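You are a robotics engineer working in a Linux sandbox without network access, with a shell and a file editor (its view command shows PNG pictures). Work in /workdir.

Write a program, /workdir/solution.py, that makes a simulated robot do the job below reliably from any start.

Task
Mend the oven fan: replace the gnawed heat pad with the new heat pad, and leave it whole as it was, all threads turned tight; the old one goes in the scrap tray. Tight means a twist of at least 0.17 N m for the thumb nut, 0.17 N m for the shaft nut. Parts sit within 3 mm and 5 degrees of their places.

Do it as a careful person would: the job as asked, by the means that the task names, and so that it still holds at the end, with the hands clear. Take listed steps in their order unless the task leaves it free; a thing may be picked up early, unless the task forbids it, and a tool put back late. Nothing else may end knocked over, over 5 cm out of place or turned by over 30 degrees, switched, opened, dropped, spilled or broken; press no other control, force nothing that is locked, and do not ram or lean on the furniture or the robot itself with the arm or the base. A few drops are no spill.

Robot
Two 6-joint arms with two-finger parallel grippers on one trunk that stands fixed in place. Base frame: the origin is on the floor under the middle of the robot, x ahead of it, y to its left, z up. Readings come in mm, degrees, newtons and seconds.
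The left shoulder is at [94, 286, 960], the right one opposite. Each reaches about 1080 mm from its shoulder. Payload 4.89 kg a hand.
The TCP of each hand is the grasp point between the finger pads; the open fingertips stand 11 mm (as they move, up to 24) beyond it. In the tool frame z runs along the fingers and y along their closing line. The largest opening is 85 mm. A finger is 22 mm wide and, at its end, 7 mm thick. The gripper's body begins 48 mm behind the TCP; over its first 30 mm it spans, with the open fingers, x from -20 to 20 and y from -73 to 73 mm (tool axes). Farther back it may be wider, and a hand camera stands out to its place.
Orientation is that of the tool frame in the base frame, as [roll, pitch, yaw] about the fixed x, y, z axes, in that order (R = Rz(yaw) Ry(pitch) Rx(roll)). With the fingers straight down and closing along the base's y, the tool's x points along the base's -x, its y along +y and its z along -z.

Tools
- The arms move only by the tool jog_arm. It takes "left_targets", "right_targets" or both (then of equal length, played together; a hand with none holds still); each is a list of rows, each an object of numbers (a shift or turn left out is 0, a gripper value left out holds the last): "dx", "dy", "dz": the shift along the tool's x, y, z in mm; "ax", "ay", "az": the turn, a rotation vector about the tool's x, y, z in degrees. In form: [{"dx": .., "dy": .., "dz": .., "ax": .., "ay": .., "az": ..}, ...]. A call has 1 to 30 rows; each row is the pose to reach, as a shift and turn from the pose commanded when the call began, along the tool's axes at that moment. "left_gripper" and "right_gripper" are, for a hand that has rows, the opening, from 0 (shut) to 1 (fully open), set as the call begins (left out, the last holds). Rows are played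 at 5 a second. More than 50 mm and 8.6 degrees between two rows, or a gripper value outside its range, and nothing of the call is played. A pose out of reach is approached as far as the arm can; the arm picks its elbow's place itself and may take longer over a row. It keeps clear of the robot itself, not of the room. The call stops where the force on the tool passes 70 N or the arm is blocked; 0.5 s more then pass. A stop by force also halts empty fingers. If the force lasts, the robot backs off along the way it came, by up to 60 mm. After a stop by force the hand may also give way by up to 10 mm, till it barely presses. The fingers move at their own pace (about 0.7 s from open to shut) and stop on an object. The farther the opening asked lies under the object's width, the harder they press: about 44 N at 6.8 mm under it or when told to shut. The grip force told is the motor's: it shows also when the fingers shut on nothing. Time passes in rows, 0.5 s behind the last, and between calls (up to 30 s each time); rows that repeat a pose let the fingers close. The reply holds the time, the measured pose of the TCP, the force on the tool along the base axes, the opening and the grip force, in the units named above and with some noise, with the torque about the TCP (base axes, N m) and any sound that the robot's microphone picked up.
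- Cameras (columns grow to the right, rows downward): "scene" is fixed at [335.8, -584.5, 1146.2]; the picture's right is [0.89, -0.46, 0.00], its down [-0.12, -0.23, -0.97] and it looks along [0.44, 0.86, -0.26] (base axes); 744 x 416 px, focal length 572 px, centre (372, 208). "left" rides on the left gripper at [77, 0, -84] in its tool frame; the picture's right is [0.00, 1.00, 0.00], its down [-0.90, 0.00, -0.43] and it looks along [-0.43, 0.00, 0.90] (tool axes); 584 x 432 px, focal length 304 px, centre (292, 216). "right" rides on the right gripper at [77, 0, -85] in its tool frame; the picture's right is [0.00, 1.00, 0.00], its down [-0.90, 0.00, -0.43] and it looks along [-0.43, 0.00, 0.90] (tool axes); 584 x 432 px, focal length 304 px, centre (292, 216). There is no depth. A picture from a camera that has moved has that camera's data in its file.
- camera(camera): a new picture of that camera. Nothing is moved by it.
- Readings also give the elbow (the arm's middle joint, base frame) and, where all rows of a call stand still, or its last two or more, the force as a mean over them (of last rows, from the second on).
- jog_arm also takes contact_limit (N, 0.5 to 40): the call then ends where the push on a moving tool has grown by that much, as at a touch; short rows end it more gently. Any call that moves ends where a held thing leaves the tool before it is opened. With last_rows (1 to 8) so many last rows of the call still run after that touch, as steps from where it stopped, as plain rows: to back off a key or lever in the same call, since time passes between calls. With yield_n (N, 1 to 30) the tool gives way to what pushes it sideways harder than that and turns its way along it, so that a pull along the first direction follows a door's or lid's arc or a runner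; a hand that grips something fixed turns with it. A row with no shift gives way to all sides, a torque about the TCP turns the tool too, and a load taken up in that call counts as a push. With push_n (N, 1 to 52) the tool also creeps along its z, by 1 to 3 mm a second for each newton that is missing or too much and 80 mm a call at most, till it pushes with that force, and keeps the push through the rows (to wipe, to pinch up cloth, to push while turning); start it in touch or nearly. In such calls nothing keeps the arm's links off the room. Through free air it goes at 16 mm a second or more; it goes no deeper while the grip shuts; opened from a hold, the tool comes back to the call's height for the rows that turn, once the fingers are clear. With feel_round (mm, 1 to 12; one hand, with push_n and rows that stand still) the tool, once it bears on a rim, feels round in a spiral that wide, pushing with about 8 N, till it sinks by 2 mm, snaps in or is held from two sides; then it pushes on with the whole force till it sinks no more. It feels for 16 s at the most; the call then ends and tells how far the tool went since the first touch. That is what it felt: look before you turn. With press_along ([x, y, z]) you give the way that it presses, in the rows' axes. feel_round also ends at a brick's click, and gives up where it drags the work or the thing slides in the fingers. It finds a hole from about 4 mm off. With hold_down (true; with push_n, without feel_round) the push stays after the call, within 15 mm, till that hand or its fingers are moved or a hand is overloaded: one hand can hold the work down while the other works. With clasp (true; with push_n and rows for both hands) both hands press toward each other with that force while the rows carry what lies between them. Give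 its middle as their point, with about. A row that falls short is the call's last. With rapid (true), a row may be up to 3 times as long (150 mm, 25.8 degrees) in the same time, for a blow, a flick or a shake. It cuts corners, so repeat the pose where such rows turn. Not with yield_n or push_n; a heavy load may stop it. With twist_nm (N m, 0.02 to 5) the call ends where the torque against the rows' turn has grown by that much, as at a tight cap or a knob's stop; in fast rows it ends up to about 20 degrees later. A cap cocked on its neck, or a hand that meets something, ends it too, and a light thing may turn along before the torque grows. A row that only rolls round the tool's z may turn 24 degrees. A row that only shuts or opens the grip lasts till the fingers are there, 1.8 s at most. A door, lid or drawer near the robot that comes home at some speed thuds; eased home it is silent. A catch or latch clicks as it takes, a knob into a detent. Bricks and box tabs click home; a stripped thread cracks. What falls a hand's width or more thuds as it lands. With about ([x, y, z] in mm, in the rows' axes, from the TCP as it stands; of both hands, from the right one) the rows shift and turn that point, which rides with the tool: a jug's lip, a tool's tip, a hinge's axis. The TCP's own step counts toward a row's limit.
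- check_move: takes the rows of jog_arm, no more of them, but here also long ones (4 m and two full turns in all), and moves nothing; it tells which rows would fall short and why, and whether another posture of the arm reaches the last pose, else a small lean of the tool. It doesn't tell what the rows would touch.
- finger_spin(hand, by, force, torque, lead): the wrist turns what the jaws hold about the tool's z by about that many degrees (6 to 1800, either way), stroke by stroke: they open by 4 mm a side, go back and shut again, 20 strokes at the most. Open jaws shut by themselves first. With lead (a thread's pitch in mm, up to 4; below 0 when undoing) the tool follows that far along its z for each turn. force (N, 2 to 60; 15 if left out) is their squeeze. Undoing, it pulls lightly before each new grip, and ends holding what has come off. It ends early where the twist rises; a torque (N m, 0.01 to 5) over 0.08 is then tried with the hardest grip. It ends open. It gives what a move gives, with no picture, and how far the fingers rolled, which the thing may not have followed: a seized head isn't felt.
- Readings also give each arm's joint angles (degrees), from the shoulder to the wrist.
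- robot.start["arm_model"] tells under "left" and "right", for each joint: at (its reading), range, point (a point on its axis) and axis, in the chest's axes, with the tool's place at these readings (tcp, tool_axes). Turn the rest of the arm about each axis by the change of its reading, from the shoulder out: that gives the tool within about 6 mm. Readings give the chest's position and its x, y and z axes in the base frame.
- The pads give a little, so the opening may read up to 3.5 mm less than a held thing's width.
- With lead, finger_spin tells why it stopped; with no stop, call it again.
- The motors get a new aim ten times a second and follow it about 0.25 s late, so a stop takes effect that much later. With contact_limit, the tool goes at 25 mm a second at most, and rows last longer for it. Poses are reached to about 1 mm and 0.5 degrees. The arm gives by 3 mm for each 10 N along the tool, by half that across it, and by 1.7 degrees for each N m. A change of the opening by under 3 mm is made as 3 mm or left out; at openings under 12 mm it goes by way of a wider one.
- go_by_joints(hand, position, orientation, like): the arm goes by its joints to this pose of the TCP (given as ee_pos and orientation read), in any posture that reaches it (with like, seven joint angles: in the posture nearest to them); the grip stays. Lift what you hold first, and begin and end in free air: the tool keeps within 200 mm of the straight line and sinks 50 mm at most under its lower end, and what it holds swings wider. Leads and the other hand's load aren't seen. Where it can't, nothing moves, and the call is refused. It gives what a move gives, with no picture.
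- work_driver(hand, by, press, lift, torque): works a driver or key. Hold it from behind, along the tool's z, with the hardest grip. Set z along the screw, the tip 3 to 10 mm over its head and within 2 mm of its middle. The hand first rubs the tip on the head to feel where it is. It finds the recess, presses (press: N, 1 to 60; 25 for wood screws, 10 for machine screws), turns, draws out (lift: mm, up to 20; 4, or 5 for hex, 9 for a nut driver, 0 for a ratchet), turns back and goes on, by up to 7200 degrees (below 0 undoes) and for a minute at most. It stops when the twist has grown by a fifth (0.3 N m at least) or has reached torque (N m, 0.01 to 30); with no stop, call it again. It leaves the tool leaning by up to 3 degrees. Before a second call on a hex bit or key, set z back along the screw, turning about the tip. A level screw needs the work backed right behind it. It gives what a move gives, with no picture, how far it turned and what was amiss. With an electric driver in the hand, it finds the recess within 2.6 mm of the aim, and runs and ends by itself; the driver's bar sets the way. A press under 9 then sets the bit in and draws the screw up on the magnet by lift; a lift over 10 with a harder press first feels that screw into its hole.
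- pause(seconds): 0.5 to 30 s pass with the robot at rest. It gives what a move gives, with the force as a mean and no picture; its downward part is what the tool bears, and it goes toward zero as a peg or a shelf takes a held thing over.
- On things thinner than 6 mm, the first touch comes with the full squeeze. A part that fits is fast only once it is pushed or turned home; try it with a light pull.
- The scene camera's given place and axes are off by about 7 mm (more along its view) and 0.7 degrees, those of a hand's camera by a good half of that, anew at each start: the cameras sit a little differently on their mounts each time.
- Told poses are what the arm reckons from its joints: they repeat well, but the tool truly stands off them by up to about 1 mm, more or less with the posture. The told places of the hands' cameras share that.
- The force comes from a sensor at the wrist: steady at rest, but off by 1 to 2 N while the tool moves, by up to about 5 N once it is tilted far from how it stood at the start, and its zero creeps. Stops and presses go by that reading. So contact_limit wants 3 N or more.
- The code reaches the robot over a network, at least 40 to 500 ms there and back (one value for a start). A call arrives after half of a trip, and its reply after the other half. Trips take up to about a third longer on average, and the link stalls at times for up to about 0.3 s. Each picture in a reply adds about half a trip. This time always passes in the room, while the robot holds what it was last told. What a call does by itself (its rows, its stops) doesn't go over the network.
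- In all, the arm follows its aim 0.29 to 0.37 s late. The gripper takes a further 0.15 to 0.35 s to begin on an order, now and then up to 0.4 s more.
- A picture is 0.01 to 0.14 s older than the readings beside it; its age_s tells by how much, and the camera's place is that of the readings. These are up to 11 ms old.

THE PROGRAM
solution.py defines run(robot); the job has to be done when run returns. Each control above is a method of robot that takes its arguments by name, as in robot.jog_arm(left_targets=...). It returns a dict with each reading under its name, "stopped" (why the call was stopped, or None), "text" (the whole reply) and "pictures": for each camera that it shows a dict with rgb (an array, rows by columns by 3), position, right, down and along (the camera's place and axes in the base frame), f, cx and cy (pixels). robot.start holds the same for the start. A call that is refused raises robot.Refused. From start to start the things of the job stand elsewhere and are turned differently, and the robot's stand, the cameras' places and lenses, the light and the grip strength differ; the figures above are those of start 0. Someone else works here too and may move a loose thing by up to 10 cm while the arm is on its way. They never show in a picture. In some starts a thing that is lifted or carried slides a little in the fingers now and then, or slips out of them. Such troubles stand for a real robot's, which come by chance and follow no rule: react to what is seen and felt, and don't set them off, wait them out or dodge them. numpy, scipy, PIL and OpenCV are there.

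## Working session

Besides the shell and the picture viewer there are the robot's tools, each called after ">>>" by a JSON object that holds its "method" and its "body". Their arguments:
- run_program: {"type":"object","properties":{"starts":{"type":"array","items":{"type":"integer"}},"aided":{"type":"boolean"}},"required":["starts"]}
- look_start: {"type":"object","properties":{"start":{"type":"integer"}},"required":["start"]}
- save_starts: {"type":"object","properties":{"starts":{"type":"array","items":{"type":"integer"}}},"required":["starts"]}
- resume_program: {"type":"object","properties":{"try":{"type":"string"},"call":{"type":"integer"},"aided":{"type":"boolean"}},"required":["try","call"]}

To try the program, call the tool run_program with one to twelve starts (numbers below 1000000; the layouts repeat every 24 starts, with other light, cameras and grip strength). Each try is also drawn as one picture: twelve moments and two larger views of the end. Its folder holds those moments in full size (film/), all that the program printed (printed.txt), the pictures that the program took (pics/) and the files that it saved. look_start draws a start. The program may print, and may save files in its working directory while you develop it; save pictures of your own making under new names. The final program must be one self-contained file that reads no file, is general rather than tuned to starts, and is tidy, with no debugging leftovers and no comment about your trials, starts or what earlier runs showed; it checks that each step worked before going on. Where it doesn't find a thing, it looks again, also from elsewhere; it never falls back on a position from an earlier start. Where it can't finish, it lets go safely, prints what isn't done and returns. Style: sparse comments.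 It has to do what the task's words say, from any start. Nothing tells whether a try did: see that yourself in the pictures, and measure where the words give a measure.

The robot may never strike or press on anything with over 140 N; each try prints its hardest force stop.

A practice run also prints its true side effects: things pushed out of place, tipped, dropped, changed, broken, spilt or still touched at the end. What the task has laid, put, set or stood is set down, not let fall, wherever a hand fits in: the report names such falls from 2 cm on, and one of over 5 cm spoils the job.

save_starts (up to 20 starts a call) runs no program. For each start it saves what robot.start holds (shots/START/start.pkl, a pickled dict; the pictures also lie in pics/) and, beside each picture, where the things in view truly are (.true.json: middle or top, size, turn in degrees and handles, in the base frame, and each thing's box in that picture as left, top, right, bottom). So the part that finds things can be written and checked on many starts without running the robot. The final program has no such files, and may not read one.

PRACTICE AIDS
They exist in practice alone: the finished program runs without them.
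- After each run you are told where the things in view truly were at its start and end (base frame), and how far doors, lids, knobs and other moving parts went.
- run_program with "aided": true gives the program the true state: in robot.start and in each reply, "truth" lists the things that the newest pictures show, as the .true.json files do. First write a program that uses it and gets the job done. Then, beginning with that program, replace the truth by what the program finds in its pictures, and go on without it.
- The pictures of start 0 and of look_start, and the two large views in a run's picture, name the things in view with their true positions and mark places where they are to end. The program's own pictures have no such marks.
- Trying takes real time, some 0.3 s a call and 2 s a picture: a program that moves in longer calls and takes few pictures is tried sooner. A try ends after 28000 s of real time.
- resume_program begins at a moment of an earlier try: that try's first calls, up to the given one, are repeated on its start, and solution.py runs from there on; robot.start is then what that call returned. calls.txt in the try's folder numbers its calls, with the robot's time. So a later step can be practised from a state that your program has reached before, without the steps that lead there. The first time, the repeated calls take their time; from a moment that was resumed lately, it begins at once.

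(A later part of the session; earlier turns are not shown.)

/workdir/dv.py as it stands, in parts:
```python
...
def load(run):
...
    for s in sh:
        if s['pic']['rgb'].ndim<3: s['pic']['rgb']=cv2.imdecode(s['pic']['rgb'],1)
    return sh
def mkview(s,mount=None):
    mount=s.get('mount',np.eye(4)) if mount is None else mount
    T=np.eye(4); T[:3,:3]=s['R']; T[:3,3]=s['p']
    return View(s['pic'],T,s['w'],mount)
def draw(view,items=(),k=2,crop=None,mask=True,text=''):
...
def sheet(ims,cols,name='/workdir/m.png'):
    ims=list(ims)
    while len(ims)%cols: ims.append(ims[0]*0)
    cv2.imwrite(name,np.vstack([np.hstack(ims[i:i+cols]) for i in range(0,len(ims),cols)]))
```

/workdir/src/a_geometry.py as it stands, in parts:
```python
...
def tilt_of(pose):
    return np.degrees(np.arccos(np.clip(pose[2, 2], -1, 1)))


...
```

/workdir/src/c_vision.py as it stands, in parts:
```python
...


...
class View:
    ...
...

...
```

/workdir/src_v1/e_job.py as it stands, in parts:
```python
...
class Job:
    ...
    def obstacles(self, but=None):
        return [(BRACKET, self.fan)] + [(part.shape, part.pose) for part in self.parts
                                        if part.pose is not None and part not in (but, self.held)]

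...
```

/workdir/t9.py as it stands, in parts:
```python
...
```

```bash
    'brass': ((-0.55, 0.36, -1.5), (-0.15, 1.2, 2)),
    'brown': ((-0.5, 0.03, -1.6), (-0.17, 0.38, 0.1)),
    'red': ((-1.5, -0.2, -2), (-0.55, 0.2, 0.3)),
}


@dataclass(eq=False)
class Part:
    name: str
    shape: Shape
    colour: str
    period: float           # its symmetry about the upright; 0 if it is round
    width: float = 0.0      # where it is gripped
    grip: float = 0.0       # height of the fingertips over its underside
    offset: float = 0.0     # its seat along the bracket,
    level: float = 0.0      # and over the bench
    pose: np.ndarray = None
    fitted: bool = True

    @property
    def is_nut(self):
        return self.period == 0

    @property
    def is_slab(self):
        return self.period == 180

    @property
    def guide(self):
        """Height of the pin that it goes over."""
        return STUD_TOP if self.offset else SHAFT_TOP

    @property
    def room(self):
        """Discs (x, radius) that it needs on the bench, fingers included."""
        return {0: [(0, 40)], 45: [(0, 78)], 180: [(-48, 48), (0, 58), (48, 48)]}[self.period]

    def pinches(self):
        """Where the fingertips can close on it, as (cost, tool pose without their length, width)."""
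        offsets = {PAD: (0, -22, 22, -44, 44), PLATE: (0, -20, 20)}.get(self.shape, (0,))
        leans = range(-30, 31, 15) if self.shape is IMPELLER else range(-165, 166, 15)
        for x, lean, higher, depth in product(offsets, leans, (0, 4), (5, 1.5)):
            cost = 5 * any((x, lean, higher, depth - 5)) + abs(x) / 10 + higher / 3 + (5 - depth) / 2
            yield cost, pointing_down(x, 0, self.grip + 5 + higher, lean=lean) @ frame(z=depth), self.width
        if self.is_slab:
            thickness = self.shape.corners[:, 2].max()
            for x, lean, roll in product(offsets, (0, -20, 20, -40, 40), (-90, 90)):
                edge = frame(x, 0, thickness / 2, roll=roll) @ frame(z=6 - self.width / 2, pitch=lean)
                yield 5 + abs(x) / 10 + abs(lean) / 10, edge @ frame(z=8), thickness

    @cached_property
    def grasps(self):
        """(Cost, grasp) pairs. Those from which it can't be stood upright cost more."""
        grasps = []
        for cost, pinch, width in self.pinches():
            tool = backed(pinch, fingertip(width))
            stood = attitude(self.shape, tool, width)
            if stood is not None and apply(inverse(tool), self.shape.corners)[:, 2].min() > -32:
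                cost += tilt_of(stood) / 3 + lean_of(stood @ tool) / 10
                for yaw in range(0, 360, 180 if self.is_slab else 15):
                    grasps += [(cost + extra, Grasp(frame(yaw=yaw) @ tool, width, width + play))
                               for extra, play in ((0, 20 if self.is_slab else 15), (4, 9))]
        return grasps
E
python - <<'E'
import re
s=open('/workdir/src/c_vision.py').read()
a=s.index('def fingertip'); b=s.index('CELL = 2.5')
s=s[:a]+s[b:]
s=s.replace('''def polygon(outline''','''def read(image, pixels):
    return cv2.remap(image, pixels.astype(np.float32), None, cv2.INTER_LINEAR)


def on_plan(plan, points):
    return read(plan, to_cells(points)[None])[0]


def depth_in(plan):
    return cv2.distanceTransform(plan.astype(np.uint8), cv2.DIST_L2, 5) * CELL


def tidied(plan, speck, hole):
    plan = cv2.morphologyEx(plan.astype(np.uint8), cv2.MORPH_OPEN, np.ones((speck, speck)))
    return cv2.morphologyEx(plan, cv2.MORPH_CLOSE, np.ones((hole, hole))) > 0


def fill(image, points, value, border):
    outline = cv2.convexHull(points.round().astype(np.int32))
    cv2.fillConvexPoly(image, outline, value)
    cv2.polylines(image, [outline], True, value, max(1, round(2 * border)))


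def polygon(outline''')
s=s.replace('''    @staticmethod
    def read(image, pixels):
        return cv2.remap(image, pixels.astype(np.float32), None, cv2.INTER_LINEAR)

''','''    def shows(self, points):
        """Which points lie in the picture, behind neither the fingers nor a screen."""
        shown = read(self.clear, self.project(points)[None])[0] > 0.99
        for shape, pose in self.screens:
            local = inverse(pose)
            shown &= ~shape.hides(apply(local, points), apply(local, self.camera[:3, 3]))
        return shown

''')
s=s.replace('self.read(','read(')
s=s.replace('''        self.set_mount(mount)

    def set''','''        self.screens = []
        self.set_mount(mount)

    def set''')
s=s.replace('''        self.clear = np.ones(self.image.shape[:2], np.float32)
        self.cover(finger_hulls(self.width), self.tool)

    def cover(self, hulls, pose):
        for hull in hulls:
            outline = cv2.convexHull(self.project(apply(pose, hull)).round().astype(np.int32))
            cv2.fillConvexPoly(self.clear, outline, 0)
            cv2.polylines(self.clear, [outline], True, 0, 4)
''','''        self.clear = self.beside(finger_hulls(self.width), self.tool)

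    def beside(self, hulls, pose):
        mask = np.ones(self.image.shape[:2], np.float32)
        for hull in hulls:
            fill(mask, self.project(apply(pose, hull)), 0, 2)
        return mask
''')
a=s.index('    def share('); b=s.index('        points, pixels, along = points[keep]')
s=s[:a]+'''    def evidence(self, part):
        """How much each pixel speaks for the part."""
        open_ground = np.prod([self.beside(shape.hulls, pose) for shape, pose in self.screens], axis=0)
        own, bench = self.coloured(part.colour), self.coloured('bench')
        maybe = self.coloured(part.colour, True) * (1 - bench)
        score = (own + maybe) / 2 * (0.4 + 0.6 * open_ground) - 0.5 * (1 - maybe) * open_ground - 1.5 * bench * (1 - own)
        return cv2.GaussianBlur(score * self.clear, (0, 0), 1.5)

    def match_colour(self, part, pose):
        """Per visible point in the part: whether the picture has the part's colour there."""
        points = apply(pose, np.vstack([part.shape.rim * scale for scale in (0.85, 0.65, 0.45)]) + part.shape.middle)
        return read(self.coloured(part.colour, True), self.project(points)[None])[0][self.shows(points)]

    def match_edges(self, shape, pose, blur):
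        """Per visible edge point: its offset to a picture edge, a weight, and the offset's derivatives."""
        points, tangents = shape.edges(apply(inverse(pose), self.camera[:3, 3]))
        pixels = self.project(apply(pose, points))
        along = self.project(apply(pose, points + tangents)) - pixels
        points = apply(pose, points)
        keep = self.shows(points) & (norm(along, axis=1) > 0.1) & (abs(pixels - self.centre) < self.centre - 4).all(1)
        if not keep.any():
            return np.zeros(0), np.zeros(0), np.zeros((0, 12))
'''+s[b:]
s=s.replace("along /= np.hypot(*along.T)[:, None]","along /= norm(along, axis=1)[:, None]")
s=s.replace('''        local = apply(to_camera, points)
''','''        local = apply(inverse(self.camera), points)
''')
s=s.replace('''        own = push @ to_camera[:3, :3]
        rates = np.c_[own, np.radians(np.cross(points, own)), -push, -np.radians(np.cross(local, push))]
''','''        level = frame(*pose[:3, 3], yaw_of(pose))
        own = push @ self.camera[:3, :3].T @ level[:3, :3]
        rates = np.c_[own, np.radians(np.cross(apply(inverse(level), points), own)),
                      -push, -np.radians(np.cross(local, push))]
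''')
s=s.replace('''LEVEL = (30, 30, 30, 0, 0, 30)
''','''LEVEL = (30, 30, 30, 0, 0, 30)
FREE = (30, 30, 30, 30, 30, 30)
''')
s=s.replace('''as far as the slack of each of its six motions allows.''','''as far as the slack of each of six motions in level axes allows.''')
s=s.replace("np.r_[np.zeros(6), untwist(mount)]","np.r_[np.zeros(6), step_between(np.eye(4), mount)]")
s=s.replace('''        pose = pose @ twist(step[:6])
''','''        level = frame(*pose[:3, 3], yaw_of(pose))
        pose = level @ twist(step[:6]) @ inverse(level) @ pose
''')
s=s.replace('''def best_of(views''','''def colour_share(views, part, pose):
    matches = np.concatenate([view.match_colour(part, pose) for view in views])
    return matches.sum() / max(len(matches), 20)


def best_of(views''')
s=s.replace("            turned = outline @ frame(yaw=yaw)[:2, :2].T","            lying = outline @ frame(yaw=yaw)[:2, :2].T").replace("polygon(turned","polygon(lying").replace("if part.period == 180 else [0]","if part.is_slab else [0]")
s+='''

def hunt(views, part, places, floor):
    """Poses in any attitude that put the part on its own colour in all views, by hill climbing from the places."""
    images, random = [view.evidence(part) for view in views], np.random.default_rng(0)
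    body = np.vstack([0.93 * part.shape.rim, 0.55 * part.shape.rim[::3]])

    def votes(points):
        return np.mean([read(image, view.project(points)) for view, image in zip(views, images)], axis=0)

    def rating(middles, turns):
        points = middles[:, None] + body @ turns.transpose(0, 2, 1)
        return votes(points).mean(1) - np.maximum(0, floor - points[..., 2].min(1)) / 10

    grid = at_height(places, floor)[:, None] + np.outer(np.arange(5, 150, 5), UP)
    odds = np.maximum(votes(grid).ravel(), 0.01).astype(float) ** 4
    middles = random.choice(grid.reshape(-1, 3), 800, p=odds / odds.sum())
    turns = Rotation.from_quat(random.normal(size=(800, 4))).as_matrix()
    scores = rating(middles, turns)
    for spread in np.geomspace(20, 1.5, 120):
        steps = random.normal(0, spread, (len(scores), 6)) * (random.random((len(scores), 6)) < 0.6)
        moves = middles + 0.5 * steps[:, :3], Rotation.from_rotvec(steps[:, 3:], degrees=True).as_matrix() @ turns
        tried = rating(*moves)
        better = tried > scores
        middles[better], turns[better], scores[better] = moves[0][better], moves[1][better], tried[better]
        keep = np.argsort(-scores)[:int(0.985 * len(scores))]
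        middles, turns, scores = middles[keep], turns[keep], scores[keep]
    poses, outlines = [], []
    for middle, turn in zip(middles, turns):
        outline = middle + body @ turn.T
        if all(norm(outline[:, None] - other, axis=2).min(1).mean() > 0.14 * part.width for other in outlines):
            poses.append(np.vstack([np.c_[turn, middle - turn @ part.shape.middle], [0, 0, 0, 1]]))
            outlines.append(outline)
    return poses[:6]


def hollowness(views, pose):
    """How much darker than its surround the middle of a nut's underside looks."""
    contrasts = [0.0]
    for view in views:
        eye = apply(inverse(pose), view.camera[:3, 3])
        rings = [apply(pose, at_height(circle(radius), 0.5)) for radius in (1.5, 7.5)]
        if eye[2] < -0.25 * norm(eye) and view.shows(np.vstack(rings)).all():
            middle, surround = (np.median(read(view.image, view.project(ring)[None])) for ring in rings)
            contrasts.append(1 - (middle + 1) / (surround + 1))
    return max(contrasts)
'''
open('/workdir/src/c_vision.py','w').write(s)
E
cat > src/d_arm.py <<'E'


# The arm

ROW_KEYS = ('dx', 'dy', 'dz', 'ax', 'ay', 'az')
MAX_SWING = 166.0
MAX_STRETCH = 809.0
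SHOULDER, WRIST_LINK, HAND = 134.0, 100.0, 242.0


class Arm:
    def __init__(self, robot, hand):
        self.robot, self.hand = robot, hand
        self.side = 1 if hand == 'left' else -1
        start = robot.start
        self.base = start['chest position'] + np.array(start['arm_model'][hand]['point'][0]) @ start['chest axes']
        self.mount = np.eye(4)
        self.read(start)
        self.home = self.aim = self.tool

    def read(self, reply):
        roll, pitch, yaw = reply[f'{self.hand}_orientation']
        self.tool = frame(*reply[f'{self.hand}_ee_pos'], yaw, pitch, roll)
        self.force = np.array(reply[f'{self.hand}_ft_force'])
        self.moment = reply[f'{self.hand}_moment'][2]
        self.width = reply[f'{self.hand}_width']
        self.stopped = reply['stopped'] or ('out of reach' if 'out of reach' in reply['text'] else '')

    def look(self):
        picture = self.robot.camera(camera=self.hand)['pictures'][self.hand]
        return View(picture, self.tool, self.width, self.mount)

    def bearing(self, pose):
        """The heading of upper arm and forearm when the wrist is over this place."""
        x, y, _ = pose[:3, 3] - self.base
        return np.degrees(np.arctan2(y, x) + self.side * np.arcsin(SHOULDER / max(np.hypot(x, y), SHOULDER)))

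    def wrist(self, tool):
        """The forearm's end, and the two directions by which the wrist leads from there to the hand."""
        middle = backed(tool, HAND)
        heading = np.radians(self.bearing(middle))
        across = np.array([-np.sin(heading), np.cos(heading), 0])
        link = np.cross(tool[:3, 2], across)
        link /= norm(link)
        return middle[:3, 3] - WRIST_LINK * link + self.side * SHOULDER * across, -self.side * across, link

    def swing(self, tool):
        """The angle of the last joint."""
        x, y, _ = -self.wrist(tool)[2] @ tool[:3, :3]
        return np.degrees(np.arctan2(y, x))

    def stretch(self, tool):
        """The span of upper arm and forearm that the pose needs."""
        return norm(self.wrist(tool)[0] - self.base)

    def balls(self, tool, width):
        end, across, _ = self.wrist(tool)
        elbow = (end + self.base) / 2 + UP * np.sqrt(max(408 ** 2 - norm(end - self.base) ** 2 / 4, 0))
        points = np.vstack([end + np.outer((65, SHOULDER), across), np.linspace(end, elbow, 7)[:5]])
        return np.vstack([placed(tool, hand_balls(round(width))), np.c_[points, np.full(len(points), 60)]])

    def within_reach(self, tool, headroom=0.0):
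        """The pose, leaned outward if the arm is too short for it."""
        axis = -frame(yaw=self.bearing(tool))[:3, 1]
        for lean in range(41):
            leaned = turned(tool, lean * axis, tool[:3, 3])
            if self.stretch(raised(leaned, headroom)) < MAX_STRETCH:
                break
        return leaned

    def jog(self, steps, width=None, **options):
        options[f'{self.hand}_targets'] = [dict(zip(ROW_KEYS, map(float, step))) for step in steps]
        if width is not None:
            options[f'{self.hand}_gripper'] = float(np.clip(width / FULL_OPENING, 0, 1))
        self.read(self.robot.jog_arm(**options))
        # Rows count from the commanded pose, which is followed here and nudged toward the readings.
        self.aim = self.aim @ twist(steps[-1])
        error = step_between(self.aim, self.tool)
        if 'push_n' not in options and norm(error) > 12:
            self.stopped = self.stopped or 'off its course'
        if self.stopped or 'push_n' in options:
            self.aim = self.tool
        elif norm(self.force) < 3.5:
            self.aim = self.aim @ twist(0.3 * error)

    def grip(self, width):
        self.jog([np.zeros(6)], width)

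    def path(self, start, goal, step):
        """Poses along a straight line, with the last joint turning the way that its range allows."""
        shift, lean = goal[:3, 3] - start[:3, 3], turn_between(start[:3, 2], goal[:3, 2])
        first, turn = self.swing(start), self.swing(goal) - self.swing(start)

        def pose_at(share):
            pose = shifted(turned(start, share * lean, start[:3, 3]), share * shift)
            return pose @ frame(yaw=self.swing(pose) - first - share * turn)

        count = int(max(norm(shift) / step, np.hypot(turn, norm(lean)) / 12)) + 1
        while True:
            poses = [pose_at(share) for share in np.linspace(0, 1, count + 1)]
            widest = max(norm(step_between(a, b)[3:]) for a, b in zip(poses, poses[1:]))
            if widest < 7.8:
                return poses[1:]
            count = int(count * widest / 7.8) + 1

    def follow(self, poses, width=None, **options):
        """Returns whether the last pose was reached without a stop."""
        while poses:
            steps = [step_between(self.aim, pose) for pose in poses[:30]]
            if norm(steps[0][3:]) > 8.4:
                poses = self.path(self.aim, poses[0], 30) + poses[1:]
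                continue
            count = next((i for i, step in enumerate(steps) if norm(step[3:]) > 165), len(steps))
            self.jog(steps[:count], width, **options)
            if self.stopped:
                return False
            poses = poses[count:]
        return True

    def move(self, goal, width=None, step=30.0, **options):
        return self.follow(self.path(self.aim, goal, step), width, **options)

    def rise(self, by, step=20.0, **options):
        return self.move(self.within_reach(raised(self.aim, by)), step=step, **options)

    def back_off(self, by, step=20.0, **options):
        return self.move(self.within_reach(backed(self.aim, by)), step=step, **options)

    def feel_to(self, goal, force, slow, back=UP):
        """Go to the goal from behind, slowly at the end, till something is touched. Returns the way left."""
        before = shifted(goal, back * np.clip((self.aim - goal)[:3, 3] @ back, 0, slow))
        self.follow(self.path(self.aim, before, 5) + self.path(before, goal, 1.8), contact_limit=force)
        return (self.tool - goal)[:3, 3] @ back

    def roll(self, angle, rise, pace=23, **options):
        """Turn about the tool's axis, anticlockwise from above, while rising."""
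        count = int(abs(angle) / pace) + 1
        self.jog(np.linspace(0, (0, 0, -rise, 0, 0, -angle), count + 1)[1:], **options)

    def hop_to(self, goal, lift=13.0):
        """Lift, turn about the tool's axis and come down at the goal."""
        angle = self.swing(goal) - self.swing(self.aim)
        end = np.r_[step_between(self.aim, goal)[:3], 0, 0, -angle]
        up = np.array([0, 0, -lift, 0, 0, 0])
        turn = np.linspace(up, end + up, int(abs(angle) / 23) + 2)
        self.jog([up, *turn, end + up, end + up / 2, end])
        if self.stopped:
            raise Unfinished(f'the hand was stopped while changing its grip ({self.stopped})')
        if abs(step_between(self.aim, goal)).max() > 0.5:
            self.move(goal)
E
cat > src/d_scene.py <<'E'


# What is known of the bench and the things on it

class Scene:
    def __init__(self):
        self.fan = None
        self.blades = 0.0
        self.bare = np.zeros(PLAN_SIZE[::-1], bool)
        self.top = self.bare.copy()
        self.inland = None
        self.shaft_nut = Part('shaft nut', SHAFT_NUT, 'black', 0, 24, 5, 0, 128)
        self.impeller = Part('impeller', IMPELLER, 'light', 45, 27, 6, 0, 110)
        self.thumb_nuts = [Part('thumb nut', THUMB_NUT, 'brass', 0, 24, 3, x, 86) for x in (-STUD, STUD)]
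        self.plate = Part('clamp plate', PLATE, 'grey', 180, 56, 4.5, 0, 83)
        self.old_pad = Part('gnawed pad', PAD, 'brown', 180, 54, 3, 0, 70)
        self.new_pad = Part('new pad', PAD, 'white', 180, 54, 3, 0, 70, fitted=False)
        self.tray = Part('scrap tray', TRAY, 'red', 180, 118, fitted=False)
        self.parts = [self.shaft_nut, self.impeller, *self.thumb_nuts, self.plate, self.old_pad,
                      self.new_pad, self.tray]

    @property
    def bench(self):
        return self.fan[2, 3]

    def seat(self, part):
        return self.fan @ frame(part.offset, 0, part.level, self.blades if part is self.impeller else 0)

    def set_fan(self, fan, rotor):
        self.fan, self.blades = fan, wrap(yaw_of(rotor) - yaw_of(fan))
        for part in self.parts:
            if part.fitted:
                part.pose = self.seat(part)

    def is_on_pin(self, part):
        return part.pose[2, 3] > self.bench + 50 and apart(part.pose, self.seat(part)) < 6

    def is_in_tray(self, points):
        return self.tray.pose is not None and (abs(apply(inverse(self.tray.pose), points)[..., :2]) < (90, 60)).all()

    def floor_at(self, part, pose):
        return self.bench + 4 * (part is not self.tray and self.is_in_tray(pose[:3, 3]))

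    def stands_on_bench(self, part):
        return tilt_of(part.pose) < 0.1 and part.pose[2, 3] < self.bench + 2

    def obstacles(self, but=None):
        return [(BRACKET, self.fan)] + [(TRAY_WALLS if part is self.tray else part.shape, part.pose)
                                        for part in self.parts if part.pose is not None and part is not but]

    def gap_to_things(self, balls, but=None):
        gap = 100.0
        for shape, pose in self.obstacles(but):
            local = apply(inverse(pose), balls[:, :3])
            near = (abs(local) < abs(shape.corners).max(0) + 25 + balls[:, 3:]).all(1)
            gap = (shape.distance(local[near]) - balls[near, 3]).min(initial=gap)
        return gap

    def gap(self, balls, but=None):
        """How clear the balls are. What lies beside or behind the known bench top counts as a steep bank."""
        inland = on_plan(self.inland, np.maximum(balls[:, :2], (self.fan[0, 3] - 100, -np.inf)))
        banks = 0.45 * (balls[:, 2] - self.bench) + 0.9 * np.maximum(inland, -130) - balls[:, 3] / 2
        return min(banks.min(), self.gap_to_things(balls, but))

    def taken(self, margin):
        """The cells under the things whose places are known."""
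        plan = np.zeros(self.bare.shape, np.uint8)
        for shape, pose in self.obstacles():
            fill(plan, to_cells(apply(pose, shape.corners)), 1, margin / CELL)
        return plan > 0

    def chart(self, view):
        """Note where the picture shows the bench to be bare."""
        seen = np.prod([view.beside(shape.hulls, pose) for shape, pose in self.obstacles()
                        if pose is self.fan or pose[2, 3] > self.bench + 50], axis=0)
        bare = view.plan(seen * cv2.medianBlur(view.coloured('bench'), 3), self.bench) > 0.5
        rows, columns = np.indices(bare.shape)
        column, row = to_cells(view.camera[:3, 3])
        near = np.hypot(rows - row, columns - column) * CELL < 1.5 * (view.camera[2, 3] - self.bench)
        self.bare = np.where(near & (view.plan(seen, self.bench) > 0.99), bare, self.bare | bare)
        self.top |= tidied(self.bare, 5, 5) | self.taken(10)
        top = tidied(self.top, 1, 15)
        self.inland = depth_in(top) - depth_in(~top)

    def level_guesses(self, view, part):
        guesses = [raised(guess, self.floor_at(part, guess) - self.bench) for guess in view.spot(part, self.bench)]
        covered = any(other.fitted and not other.offset and other.level >= part.level
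                      for other in self.parts if other is not part)
        return guesses if covered else guesses + [raised(self.seat(part), THREAD * part.is_nut)]

    def rate(self, views, part, guess, slack):
        """How well the part fits the pictures near the guess (0 if it doesn't), and at what pose."""
        if colour_share(views, part, guess) < 0.3:
            return 0.0, guess
        pose, support, _ = fit(views, part.shape, guess, slack)
        colour = colour_share(views, part, pose)
        outline = apply(pose, part.shape.rim + part.shape.middle)
        twins = [other for other in self.parts if other.colour == part.colour and other is not part]
        plausible = (np.median(on_plan(self.inland, outline)) > -20 and part.shape.lowest(pose) > self.bench - 3
                     and all(other.pose is None or norm((pose - other.pose)[:3, 3]) > 12 for other in twins))
        return (support + 0.3 * colour) * (plausible and support > 0.35 and colour > 0.55), pose

    def accept(self, part, found):
        """Take the best of the rated poses, turned as like the last one as the part's symmetry allows."""
        rating, pose = max(found, key=lambda result: result[0], default=(0, None))
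        if rating > 0.5:
            if part.pose is not None and tilt_of(pose) < 45:
                turn = yaw_of(part.pose) - yaw_of(pose)
                pose = pose @ frame(yaw=turn - (wrap(turn, part.period) if part.period else 0))
            part.pose = pose
        return rating > 0.5

    def locate(self, view, part):
        """Update the part's pose from one view. Returns whether it is seen."""
        view.screens = self.obstacles(part)
        guesses = [] if part.pose is None else [part.pose]
        if part.pose is None or tilt_of(part.pose) < 0.1:
            guesses += self.level_guesses(view, part)
        return self.accept(part, [self.rate([view], part, guess, FLAT if part.period else ROUND) for guess in guesses])

    def identify(self, views, part, centre):
        """Find the part, however it lies, in views from several sides. Returns whether it is seen."""
        for view in views:
            view.screens = self.obstacles(part)
        level = [guess for view in views[-3:] for guess in self.level_guesses(view, part)]
        found = []
        if part is not self.tray:
            places = np.mgrid[-200:201:5, -200:201:5].reshape(2, -1).T + centre[:2, 3]
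            guesses = hunt(views, part, places[on_plan(self.inland, places) > -30], self.bench)
            if part is self.impeller:
                guesses = [best_turn(views, part.shape, guess, 45) for guess in guesses]
            if part.shape in (PLATE, IMPELLER, THUMB_NUT):
                guesses += [part.shape.flipped(guess) for guess in guesses]
            for guess in guesses:
                rating, pose = self.rate(views, part, self.right_side_up(views, part, guess), FREE)
                pose = self.right_side_up(views, part, pose)
                found.append((rating - 0.03 * (pose[2, 2] < 0), pose))
                level.append(part.shape.settled(pose, self.floor_at(part, pose)))
        for i, guess in enumerate(level):
            if all(abs(guess - other).max() > 0.05 + 2 * (abs(guess - other)[:3, :3].max() < 0.05) for other in level[:i]):
                rating, pose = self.rate(views, part, guess, FLAT)
                found.append((rating + 0.05, self.right_side_up(views, part, pose)))
        self.found = found
        return self.accept(part, found)

    def right_side_up(self, views, part, pose):
        """Choose among the poses that share one outline."""
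        other = part.shape.flipped(pose)
        if part.shape is PAD and pose[2, 2] < 0:
            pose = other
        elif part is self.shaft_nut:
            pose = max(pose, other, key=lambda pose: hollowness(views, pose) + 0.15 * pose[2, 2])
        if part.is_nut and abs(pose[2, 2]) < 0.99:
            pose = frame(*pose[:3, 3], np.degrees(np.arctan2(pose[1, 2], pose[0, 2])), tilt_of(pose))
        return pose
E
cat > t9.py <<'E'
# offline test of the finder on the drop experiments
import sys,re,json
exec(open('/workdir/dv.py').read().replace('[a-e]_*','[a-d]_*'))
NAMES={'new pad':'new heat pad','gnawed pad':'gnawed heat pad','impeller':'fan impeller'}
def cases(run):
    for l in open(f'/workdir/runs/{run}/log.txt'):
        m=re.search(r'REST (.+?)([+-]52)? views (\d+) at (\S+) (\S+) (\S+)',l)
        if m: yield m[1],m[2],int(m[3]),frame(float(m[4]),float(m[5]),float(m[6]))
def scene_at(sh,i,n):
    sc=Scene(); f=sh[i]['fan']; sc.fan=f if f[0,1]<0 else f@frame(yaw=180)
    for k in range(2,i+n):
        if sh[k]['fan'] is None or k<10 and sh[k]['poses'][0] is None:
            if k<2 or norm(sh[k]['p'][:2]-f[:2,3])>160: continue
            poses=sh[10]['poses'] if sh[10]['poses'][0] is not None else sh[11]['poses']
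        else: poses=sh[k]['poses']
        for j,(p,q) in enumerate(zip(sc.parts,poses)): p.pose=None if j==sh[k]['held'] else q
        sc.chart(mkview(sh[k],sh[i]['mount']))
    for p in sc.parts: p.fitted=p.pose is not None and p.pose[2,3]>sc.bench+50
    return sc
if __name__=='__main__':
  ims=[]
  for run in sys.argv[2:]:
    only=None
    if ':' in run: run,only=run.split(':'); only=list(map(int,only.split(',')))
    sh=load(run+'/'); done={}
    for name,off,i,at in cases(run):
        if only and i not in only and not name=='thumb nut': continue
        sc=scene_at(sh,i,5)
        part=[p for p in sc.parts if p.name==name and (off is None or p.offset==float(off))][0]
        for j,q in done.items(): sc.parts[j].pose=q
        views=[mkview(sh[i+k]) for k in eval(sys.argv[1])]
        t0=time.time(); ok=sc.identify(views,part,at); dt=time.time()-t0
        done[sc.parts.index(part)]=part.pose
        tr=[t for k in range(5) for t in (sh[i+k]['truth'] or []) if t['name']==NAMES.get(name,name) and 'centre' in t]
        s=''
        if ok:
            c=apply(part.pose,np.array([0,0,part.shape.corners[:,2].max()/2]))
            s=f'{c.round()} tilt {tilt_of(part.pose):.0f} yaw {yaw_of(part.pose):.0f}'
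            if tr: t=min(tr,key=lambda t:norm(t['centre']-c)); s+=f"  | err {norm(t['centre']-c):.1f} T {t['centre']} t{t['tilt']} y{t['yaw']}"
            if only is None or i in only: ims.append(draw(views[len(views)//2],[(part.shape,part.pose)],2,(380,380),text=f'{run} {i}'))
        rs=sorted([(round(float(r),2),round(tilt_of(p)),round(norm((p-part.pose)[:3,3])) if ok else 0) for r,p in sc.found],reverse=True)
        print(run,i,name,ok,s,f'{dt:.1f}s',*rs[:5],flush=True)
  sheet(ims,5)
E
sed -i "s#runs/{run}\*/shots.pkl#runs/{run}{\"\" if run.endswith(\"/\") else \"*/\"}shots.pkl#" dv.py; grep -n "def load" -A2 dv.py
python t9.py "[0,2,4]" 020_start12 020_start18 020_start19 020_start15
```

```text
7:def load(run):
8-    sh=pickle.load(open(glob.glob(f'/workdir/runs/{run}{"" if run.endswith("/") else "*/"}shots.pkl')[0],'rb'))
9-    for s in sh:
020_start12 13 shaft nut True [942. 405. 749.] tilt 0 yaw -1  | err 1.1 T [941.0, 405.0, 749.0] t0 y-32.0 2.6s (1.13, 0, 0) (1.11, 0, 1) (1.08, 1, 0) (0.05, 180, 253) (0.05, 90, 15)
020_start12 22 impeller True [784. 415. 749.] tilt 0 yaw -130  | err 0.9 T [783.0, 416.0, 749.0] t0 y-85.0 8.7s (1.17, 0, 0) (1.17, 0, 0) (1.17, 0, 0) (1.17, 0, 0) (1.17, 0, 0)
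020_start12 28 thumb nut True [893. 453. 747.] tilt 0 yaw 9  | err 1.0 T [893.0, 454.0, 747.0] t0 y75.0 2.9s (1.11, 0, 0) (1.11, 0, 0) (0.66, 90, 17) (0.66, 90, 16) (0.65, 90, 16)
020_start12 34 thumb nut True [825. 197. 747.] tilt 0 yaw 7  | err 0.7 T [825.0, 198.0, 747.0] t0 y169.0 1.5s (1.07, 0, 0) (0.65, 90, 16) (0.62, 90, 16) (0.6, 77, 13) (0.05, 0, 264)
020_start12 43 clamp plate True [720. 268. 748.] tilt 180 yaw -95  | err 1.0 T [720.0, 269.0, 748.0] t180 y-95.0 9.4s (1.01, 180, 0) (1.01, 180, 0) (1.01, 180, 0) (0.93, 180, 0) (0.93, 180, 0)
020_start12 52 gnawed pad True [914. 122. 768.] tilt 19 yaw -102  | err 1.1 T [914.0, 123.0, 769.0] t19 y-102.0 5.9s (0.97, 19, 0) (0.97, 19, 0) (0.05, 90, 17) (0.05, 90, 15) (0.05, 90, 14)
020_start12 61 new pad True [783. 193. 747.] tilt 0 yaw 90  | err 0.7 T [783.0, 193.0, 746.0] t0 y-91.0 8.0s (1.19, 0, 0) (1.19, 0, 0) (1.19, 0, 0) (0.05, 90, 303) (0.05, 90, 300)
020_start18 13 shaft nut True [931. 345. 752.] tilt 88 yaw -135  | err 1.4 T [931.0, 346.0, 753.0] t90 y134.0 1.4s (0.97, 88, 0) (0.94, 90, 2) (0.72, 0, 14) (0.68, 78, 12) (0.05, 90, 13)
020_start18 22 impeller True [759. 320. 750.] tilt 0 yaw -129  | err 1.0 T [759.0, 321.0, 749.0] t0 y-129.0 10.0s (1.1, 0, 0) (1.09, 0, 0) (1.09, 0, 0) (1.09, 0, 0) (1.09, 0, 0)
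020_start18 28 thumb nut True [843. 388. 747.] tilt 0 yaw 6  | err 0.4 T [843.0, 388.0, 747.0] t0 y-3.0 1.6s (1.11, 0, 0) (1.11, 0, 0) (0.69, 90, 16) (0.67, 102, 19) (0.05, 90, 16)
020_start18 34 thumb nut True [842. 390. 751.] tilt 145 yaw -94  | err 4.7 T [843.0, 388.0, 747.0] t0 y-3.0 1.9s (0.65, 145, 0) (0.05, 180, 6) (0.05, 180, 6) (0.05, 180, 5) (0.05, 180, 5)
020_start18 43 clamp plate True [963. 393. 749.] tilt 0 yaw -69  | err 0.9 T [963.0, 394.0, 748.0] t0 y-69.0 8.2s (0.91, 0, 0) (0.91, 0, 0) (0.91, 0, 0) (0.91, 0, 0) (0.87, 0, 1)
020_start18 52 gnawed pad True [933. -11. 751.] tilt 0 yaw 91  | err 1.2 T [933.0, -10.0, 750.0] t0 y-89.0 6.2s (0.93, 0, 0) (0.93, 0, 0) (0.93, 0, 0) (0.93, 0, 0) (0.89, 1, 1)
020_start18 61 new pad True [798. 141. 747.] tilt 0 yaw 79  | err 1.5 T [798.0, 142.0, 746.0] t0 y-102.0 7.1s (1.15, 0, 0) (1.15, 0, 0) (1.15, 0, 0) (1.15, 0, 0) (1.12, 0, 1)
020_start19 13 shaft nut True [845. 454. 749.] tilt 0 yaw 7  | err 1.3 T [845.0, 455.0, 749.0] t0 y59.0 3.5s (1.1, 0, 0) (0.05, 90, 270) (0.05, 90, 246) (0.05, 90, 245) (0.05, 0, 351)
020_start19 22 impeller True [918. 519. 749.] tilt 0 yaw -2  | err 0.9 T [918.0, 520.0, 749.0] t0 y-92.0 9.7s (1.17, 0, 0) (0.05, 90, 181) (0.05, 90, 177) (0.05, 90, 176) (0.05, 90, 176)
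020_start19 28 thumb nut True [811. 351. 747.] tilt 0 yaw -3  | err 1.3 T [810.0, 352.0, 747.0] t180 y-24.0 2.8s (0.83, 0, 1) (0.83, 0, 1) (0.83, 0, 0) (0.75, 90, 16) (0.75, 90, 16)
020_start19 34 thumb nut True [915. 291. 840.] tilt 80 yaw 35  | err 5.0 T [918.0, 295.0, 839.0] t0 y36.0 1.8s (0.69, 80, 0) (0.64, 88, 18) (0.05, 90, 88) (0.05, 90, 88) (0.05, 90, 88)
020_start19 43 clamp plate True [918. 346. 831.] tilt 0 yaw 91  | err 9.2 T [919.0, 348.0, 840.0] t8 y-87.0 9.7s (0.72, 0, 0) (0.05, 180, 202) (0.05, 90, 193) (0.05, 90, 185) (0.05, 90, 181)
020_start19 64 new pad False  7.7s (0.05, 90, 0) (0.05, 90, 0) (0.05, 90, 0) (0.05, 90, 0) (0.05, 90, 0)
020_start15 13 shaft nut True [864. 222. 856.] tilt 1 yaw 178  | err 1.2 T [863.0, 222.0, 857.0] t5 y82.0 2.0s (0.89, 1, 0) (0.74, 20, 2) (0.66, 44, 9) (0.05, 90, 95) (0.05, 90, 95)
020_start15 22 impeller True [819. 246. 859.] tilt 0 yaw 97  | err 1.4 T [818.0, 247.0, 859.0] t5 y-83.0 10.9s (0.78, 0, 0) (0.05, 180, 231) (0.05, 90, 217) (0.05, 90, 217) (0.05, 90, 217)
020_start15 82 new pad True [727. 141. 746.] tilt 0 yaw -90  | err 1.0 T [726.0, 141.0, 746.0] t0 y90.0 6.1s (1.06, 0, 0) (1.06, 0, 0) (1.06, 0, 0) (1.05, 0, 0) (1.01, 1, 0)
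```

```bash
cd /workdir; cat > t10.py <<'E'
from t9 import *
ims=[]
for run,idx in (('020_start19',13),('020_start19',43),('020_start19',64),('020_start18',34),('020_start19',28)):
    sh=load(run+'/')
    for name,off,i,at in cases(run):
        if i!=idx: continue
        sc=scene_at(sh,i,5)
        part=[p for p in sc.parts if p.name==name and (off is None or p.offset==float(off))][0]
        views=[mkview(sh[i+k]) for k in (0,2,4)]
        for v in views: v.screens=sc.obstacles(part)
        places = np.mgrid[-200:201:5, -200:201:5].reshape(2, -1).T + at[:2, 3]
        g=hunt(views,part,places[on_plan(sc.inland,places)>-30],sc.bench)
        print(run,i,[(p[:3,3].round(),round(tilt_of(p))) for p in g])
        for v in views:
            e=v.evidence(part); v.image=np.dstack([np.clip(e,0,1)*0,np.clip(e,0,1)*255,np.clip(-e,0,2)*100]).astype('float32')+0.2*v.image
            ims.append(draw(v,[(part.shape,p) for p in g[:3]],1,mask=False))
sheet(ims,3)
E
python t10.py
```

```text
020_start19 13 [(array([692., 253., 750.]), 53), (array([682., 250., 759.]), 84), (array([691., 245., 766.]), 128), (array([691., 256., 754.]), 50), (array([700., 253., 770.]), 98), (array([691., 250., 773.]), 127)]
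020_start19 43 [(array([1084.,  364.,  812.]), 62), (array([1091.,  370.,  807.]), 123), (array([1100.,  376.,  791.]), 51), (array([1100.,  350.,  785.]), 60), (array([1095.,  380.,  799.]), 121), (array([1090.,  373.,  810.]), 132)]
020_start19 64 [(array([1065.,  333.,  767.]), 72), (array([1072.,  344.,  773.]), 112), (array([1075.,  330.,  761.]), 48), (array([1070.,  331.,  771.]), 57), (array([1072.,  340.,  780.]), 119), (array([1080.,  330.,  754.]), 29)]
020_start18 34 [(array([845., 391., 758.]), 149)]
020_start19 28 [(array([819., 354., 751.]), 90), (array([814., 360., 752.]), 91), (array([804., 356., 751.]), 87)]
```

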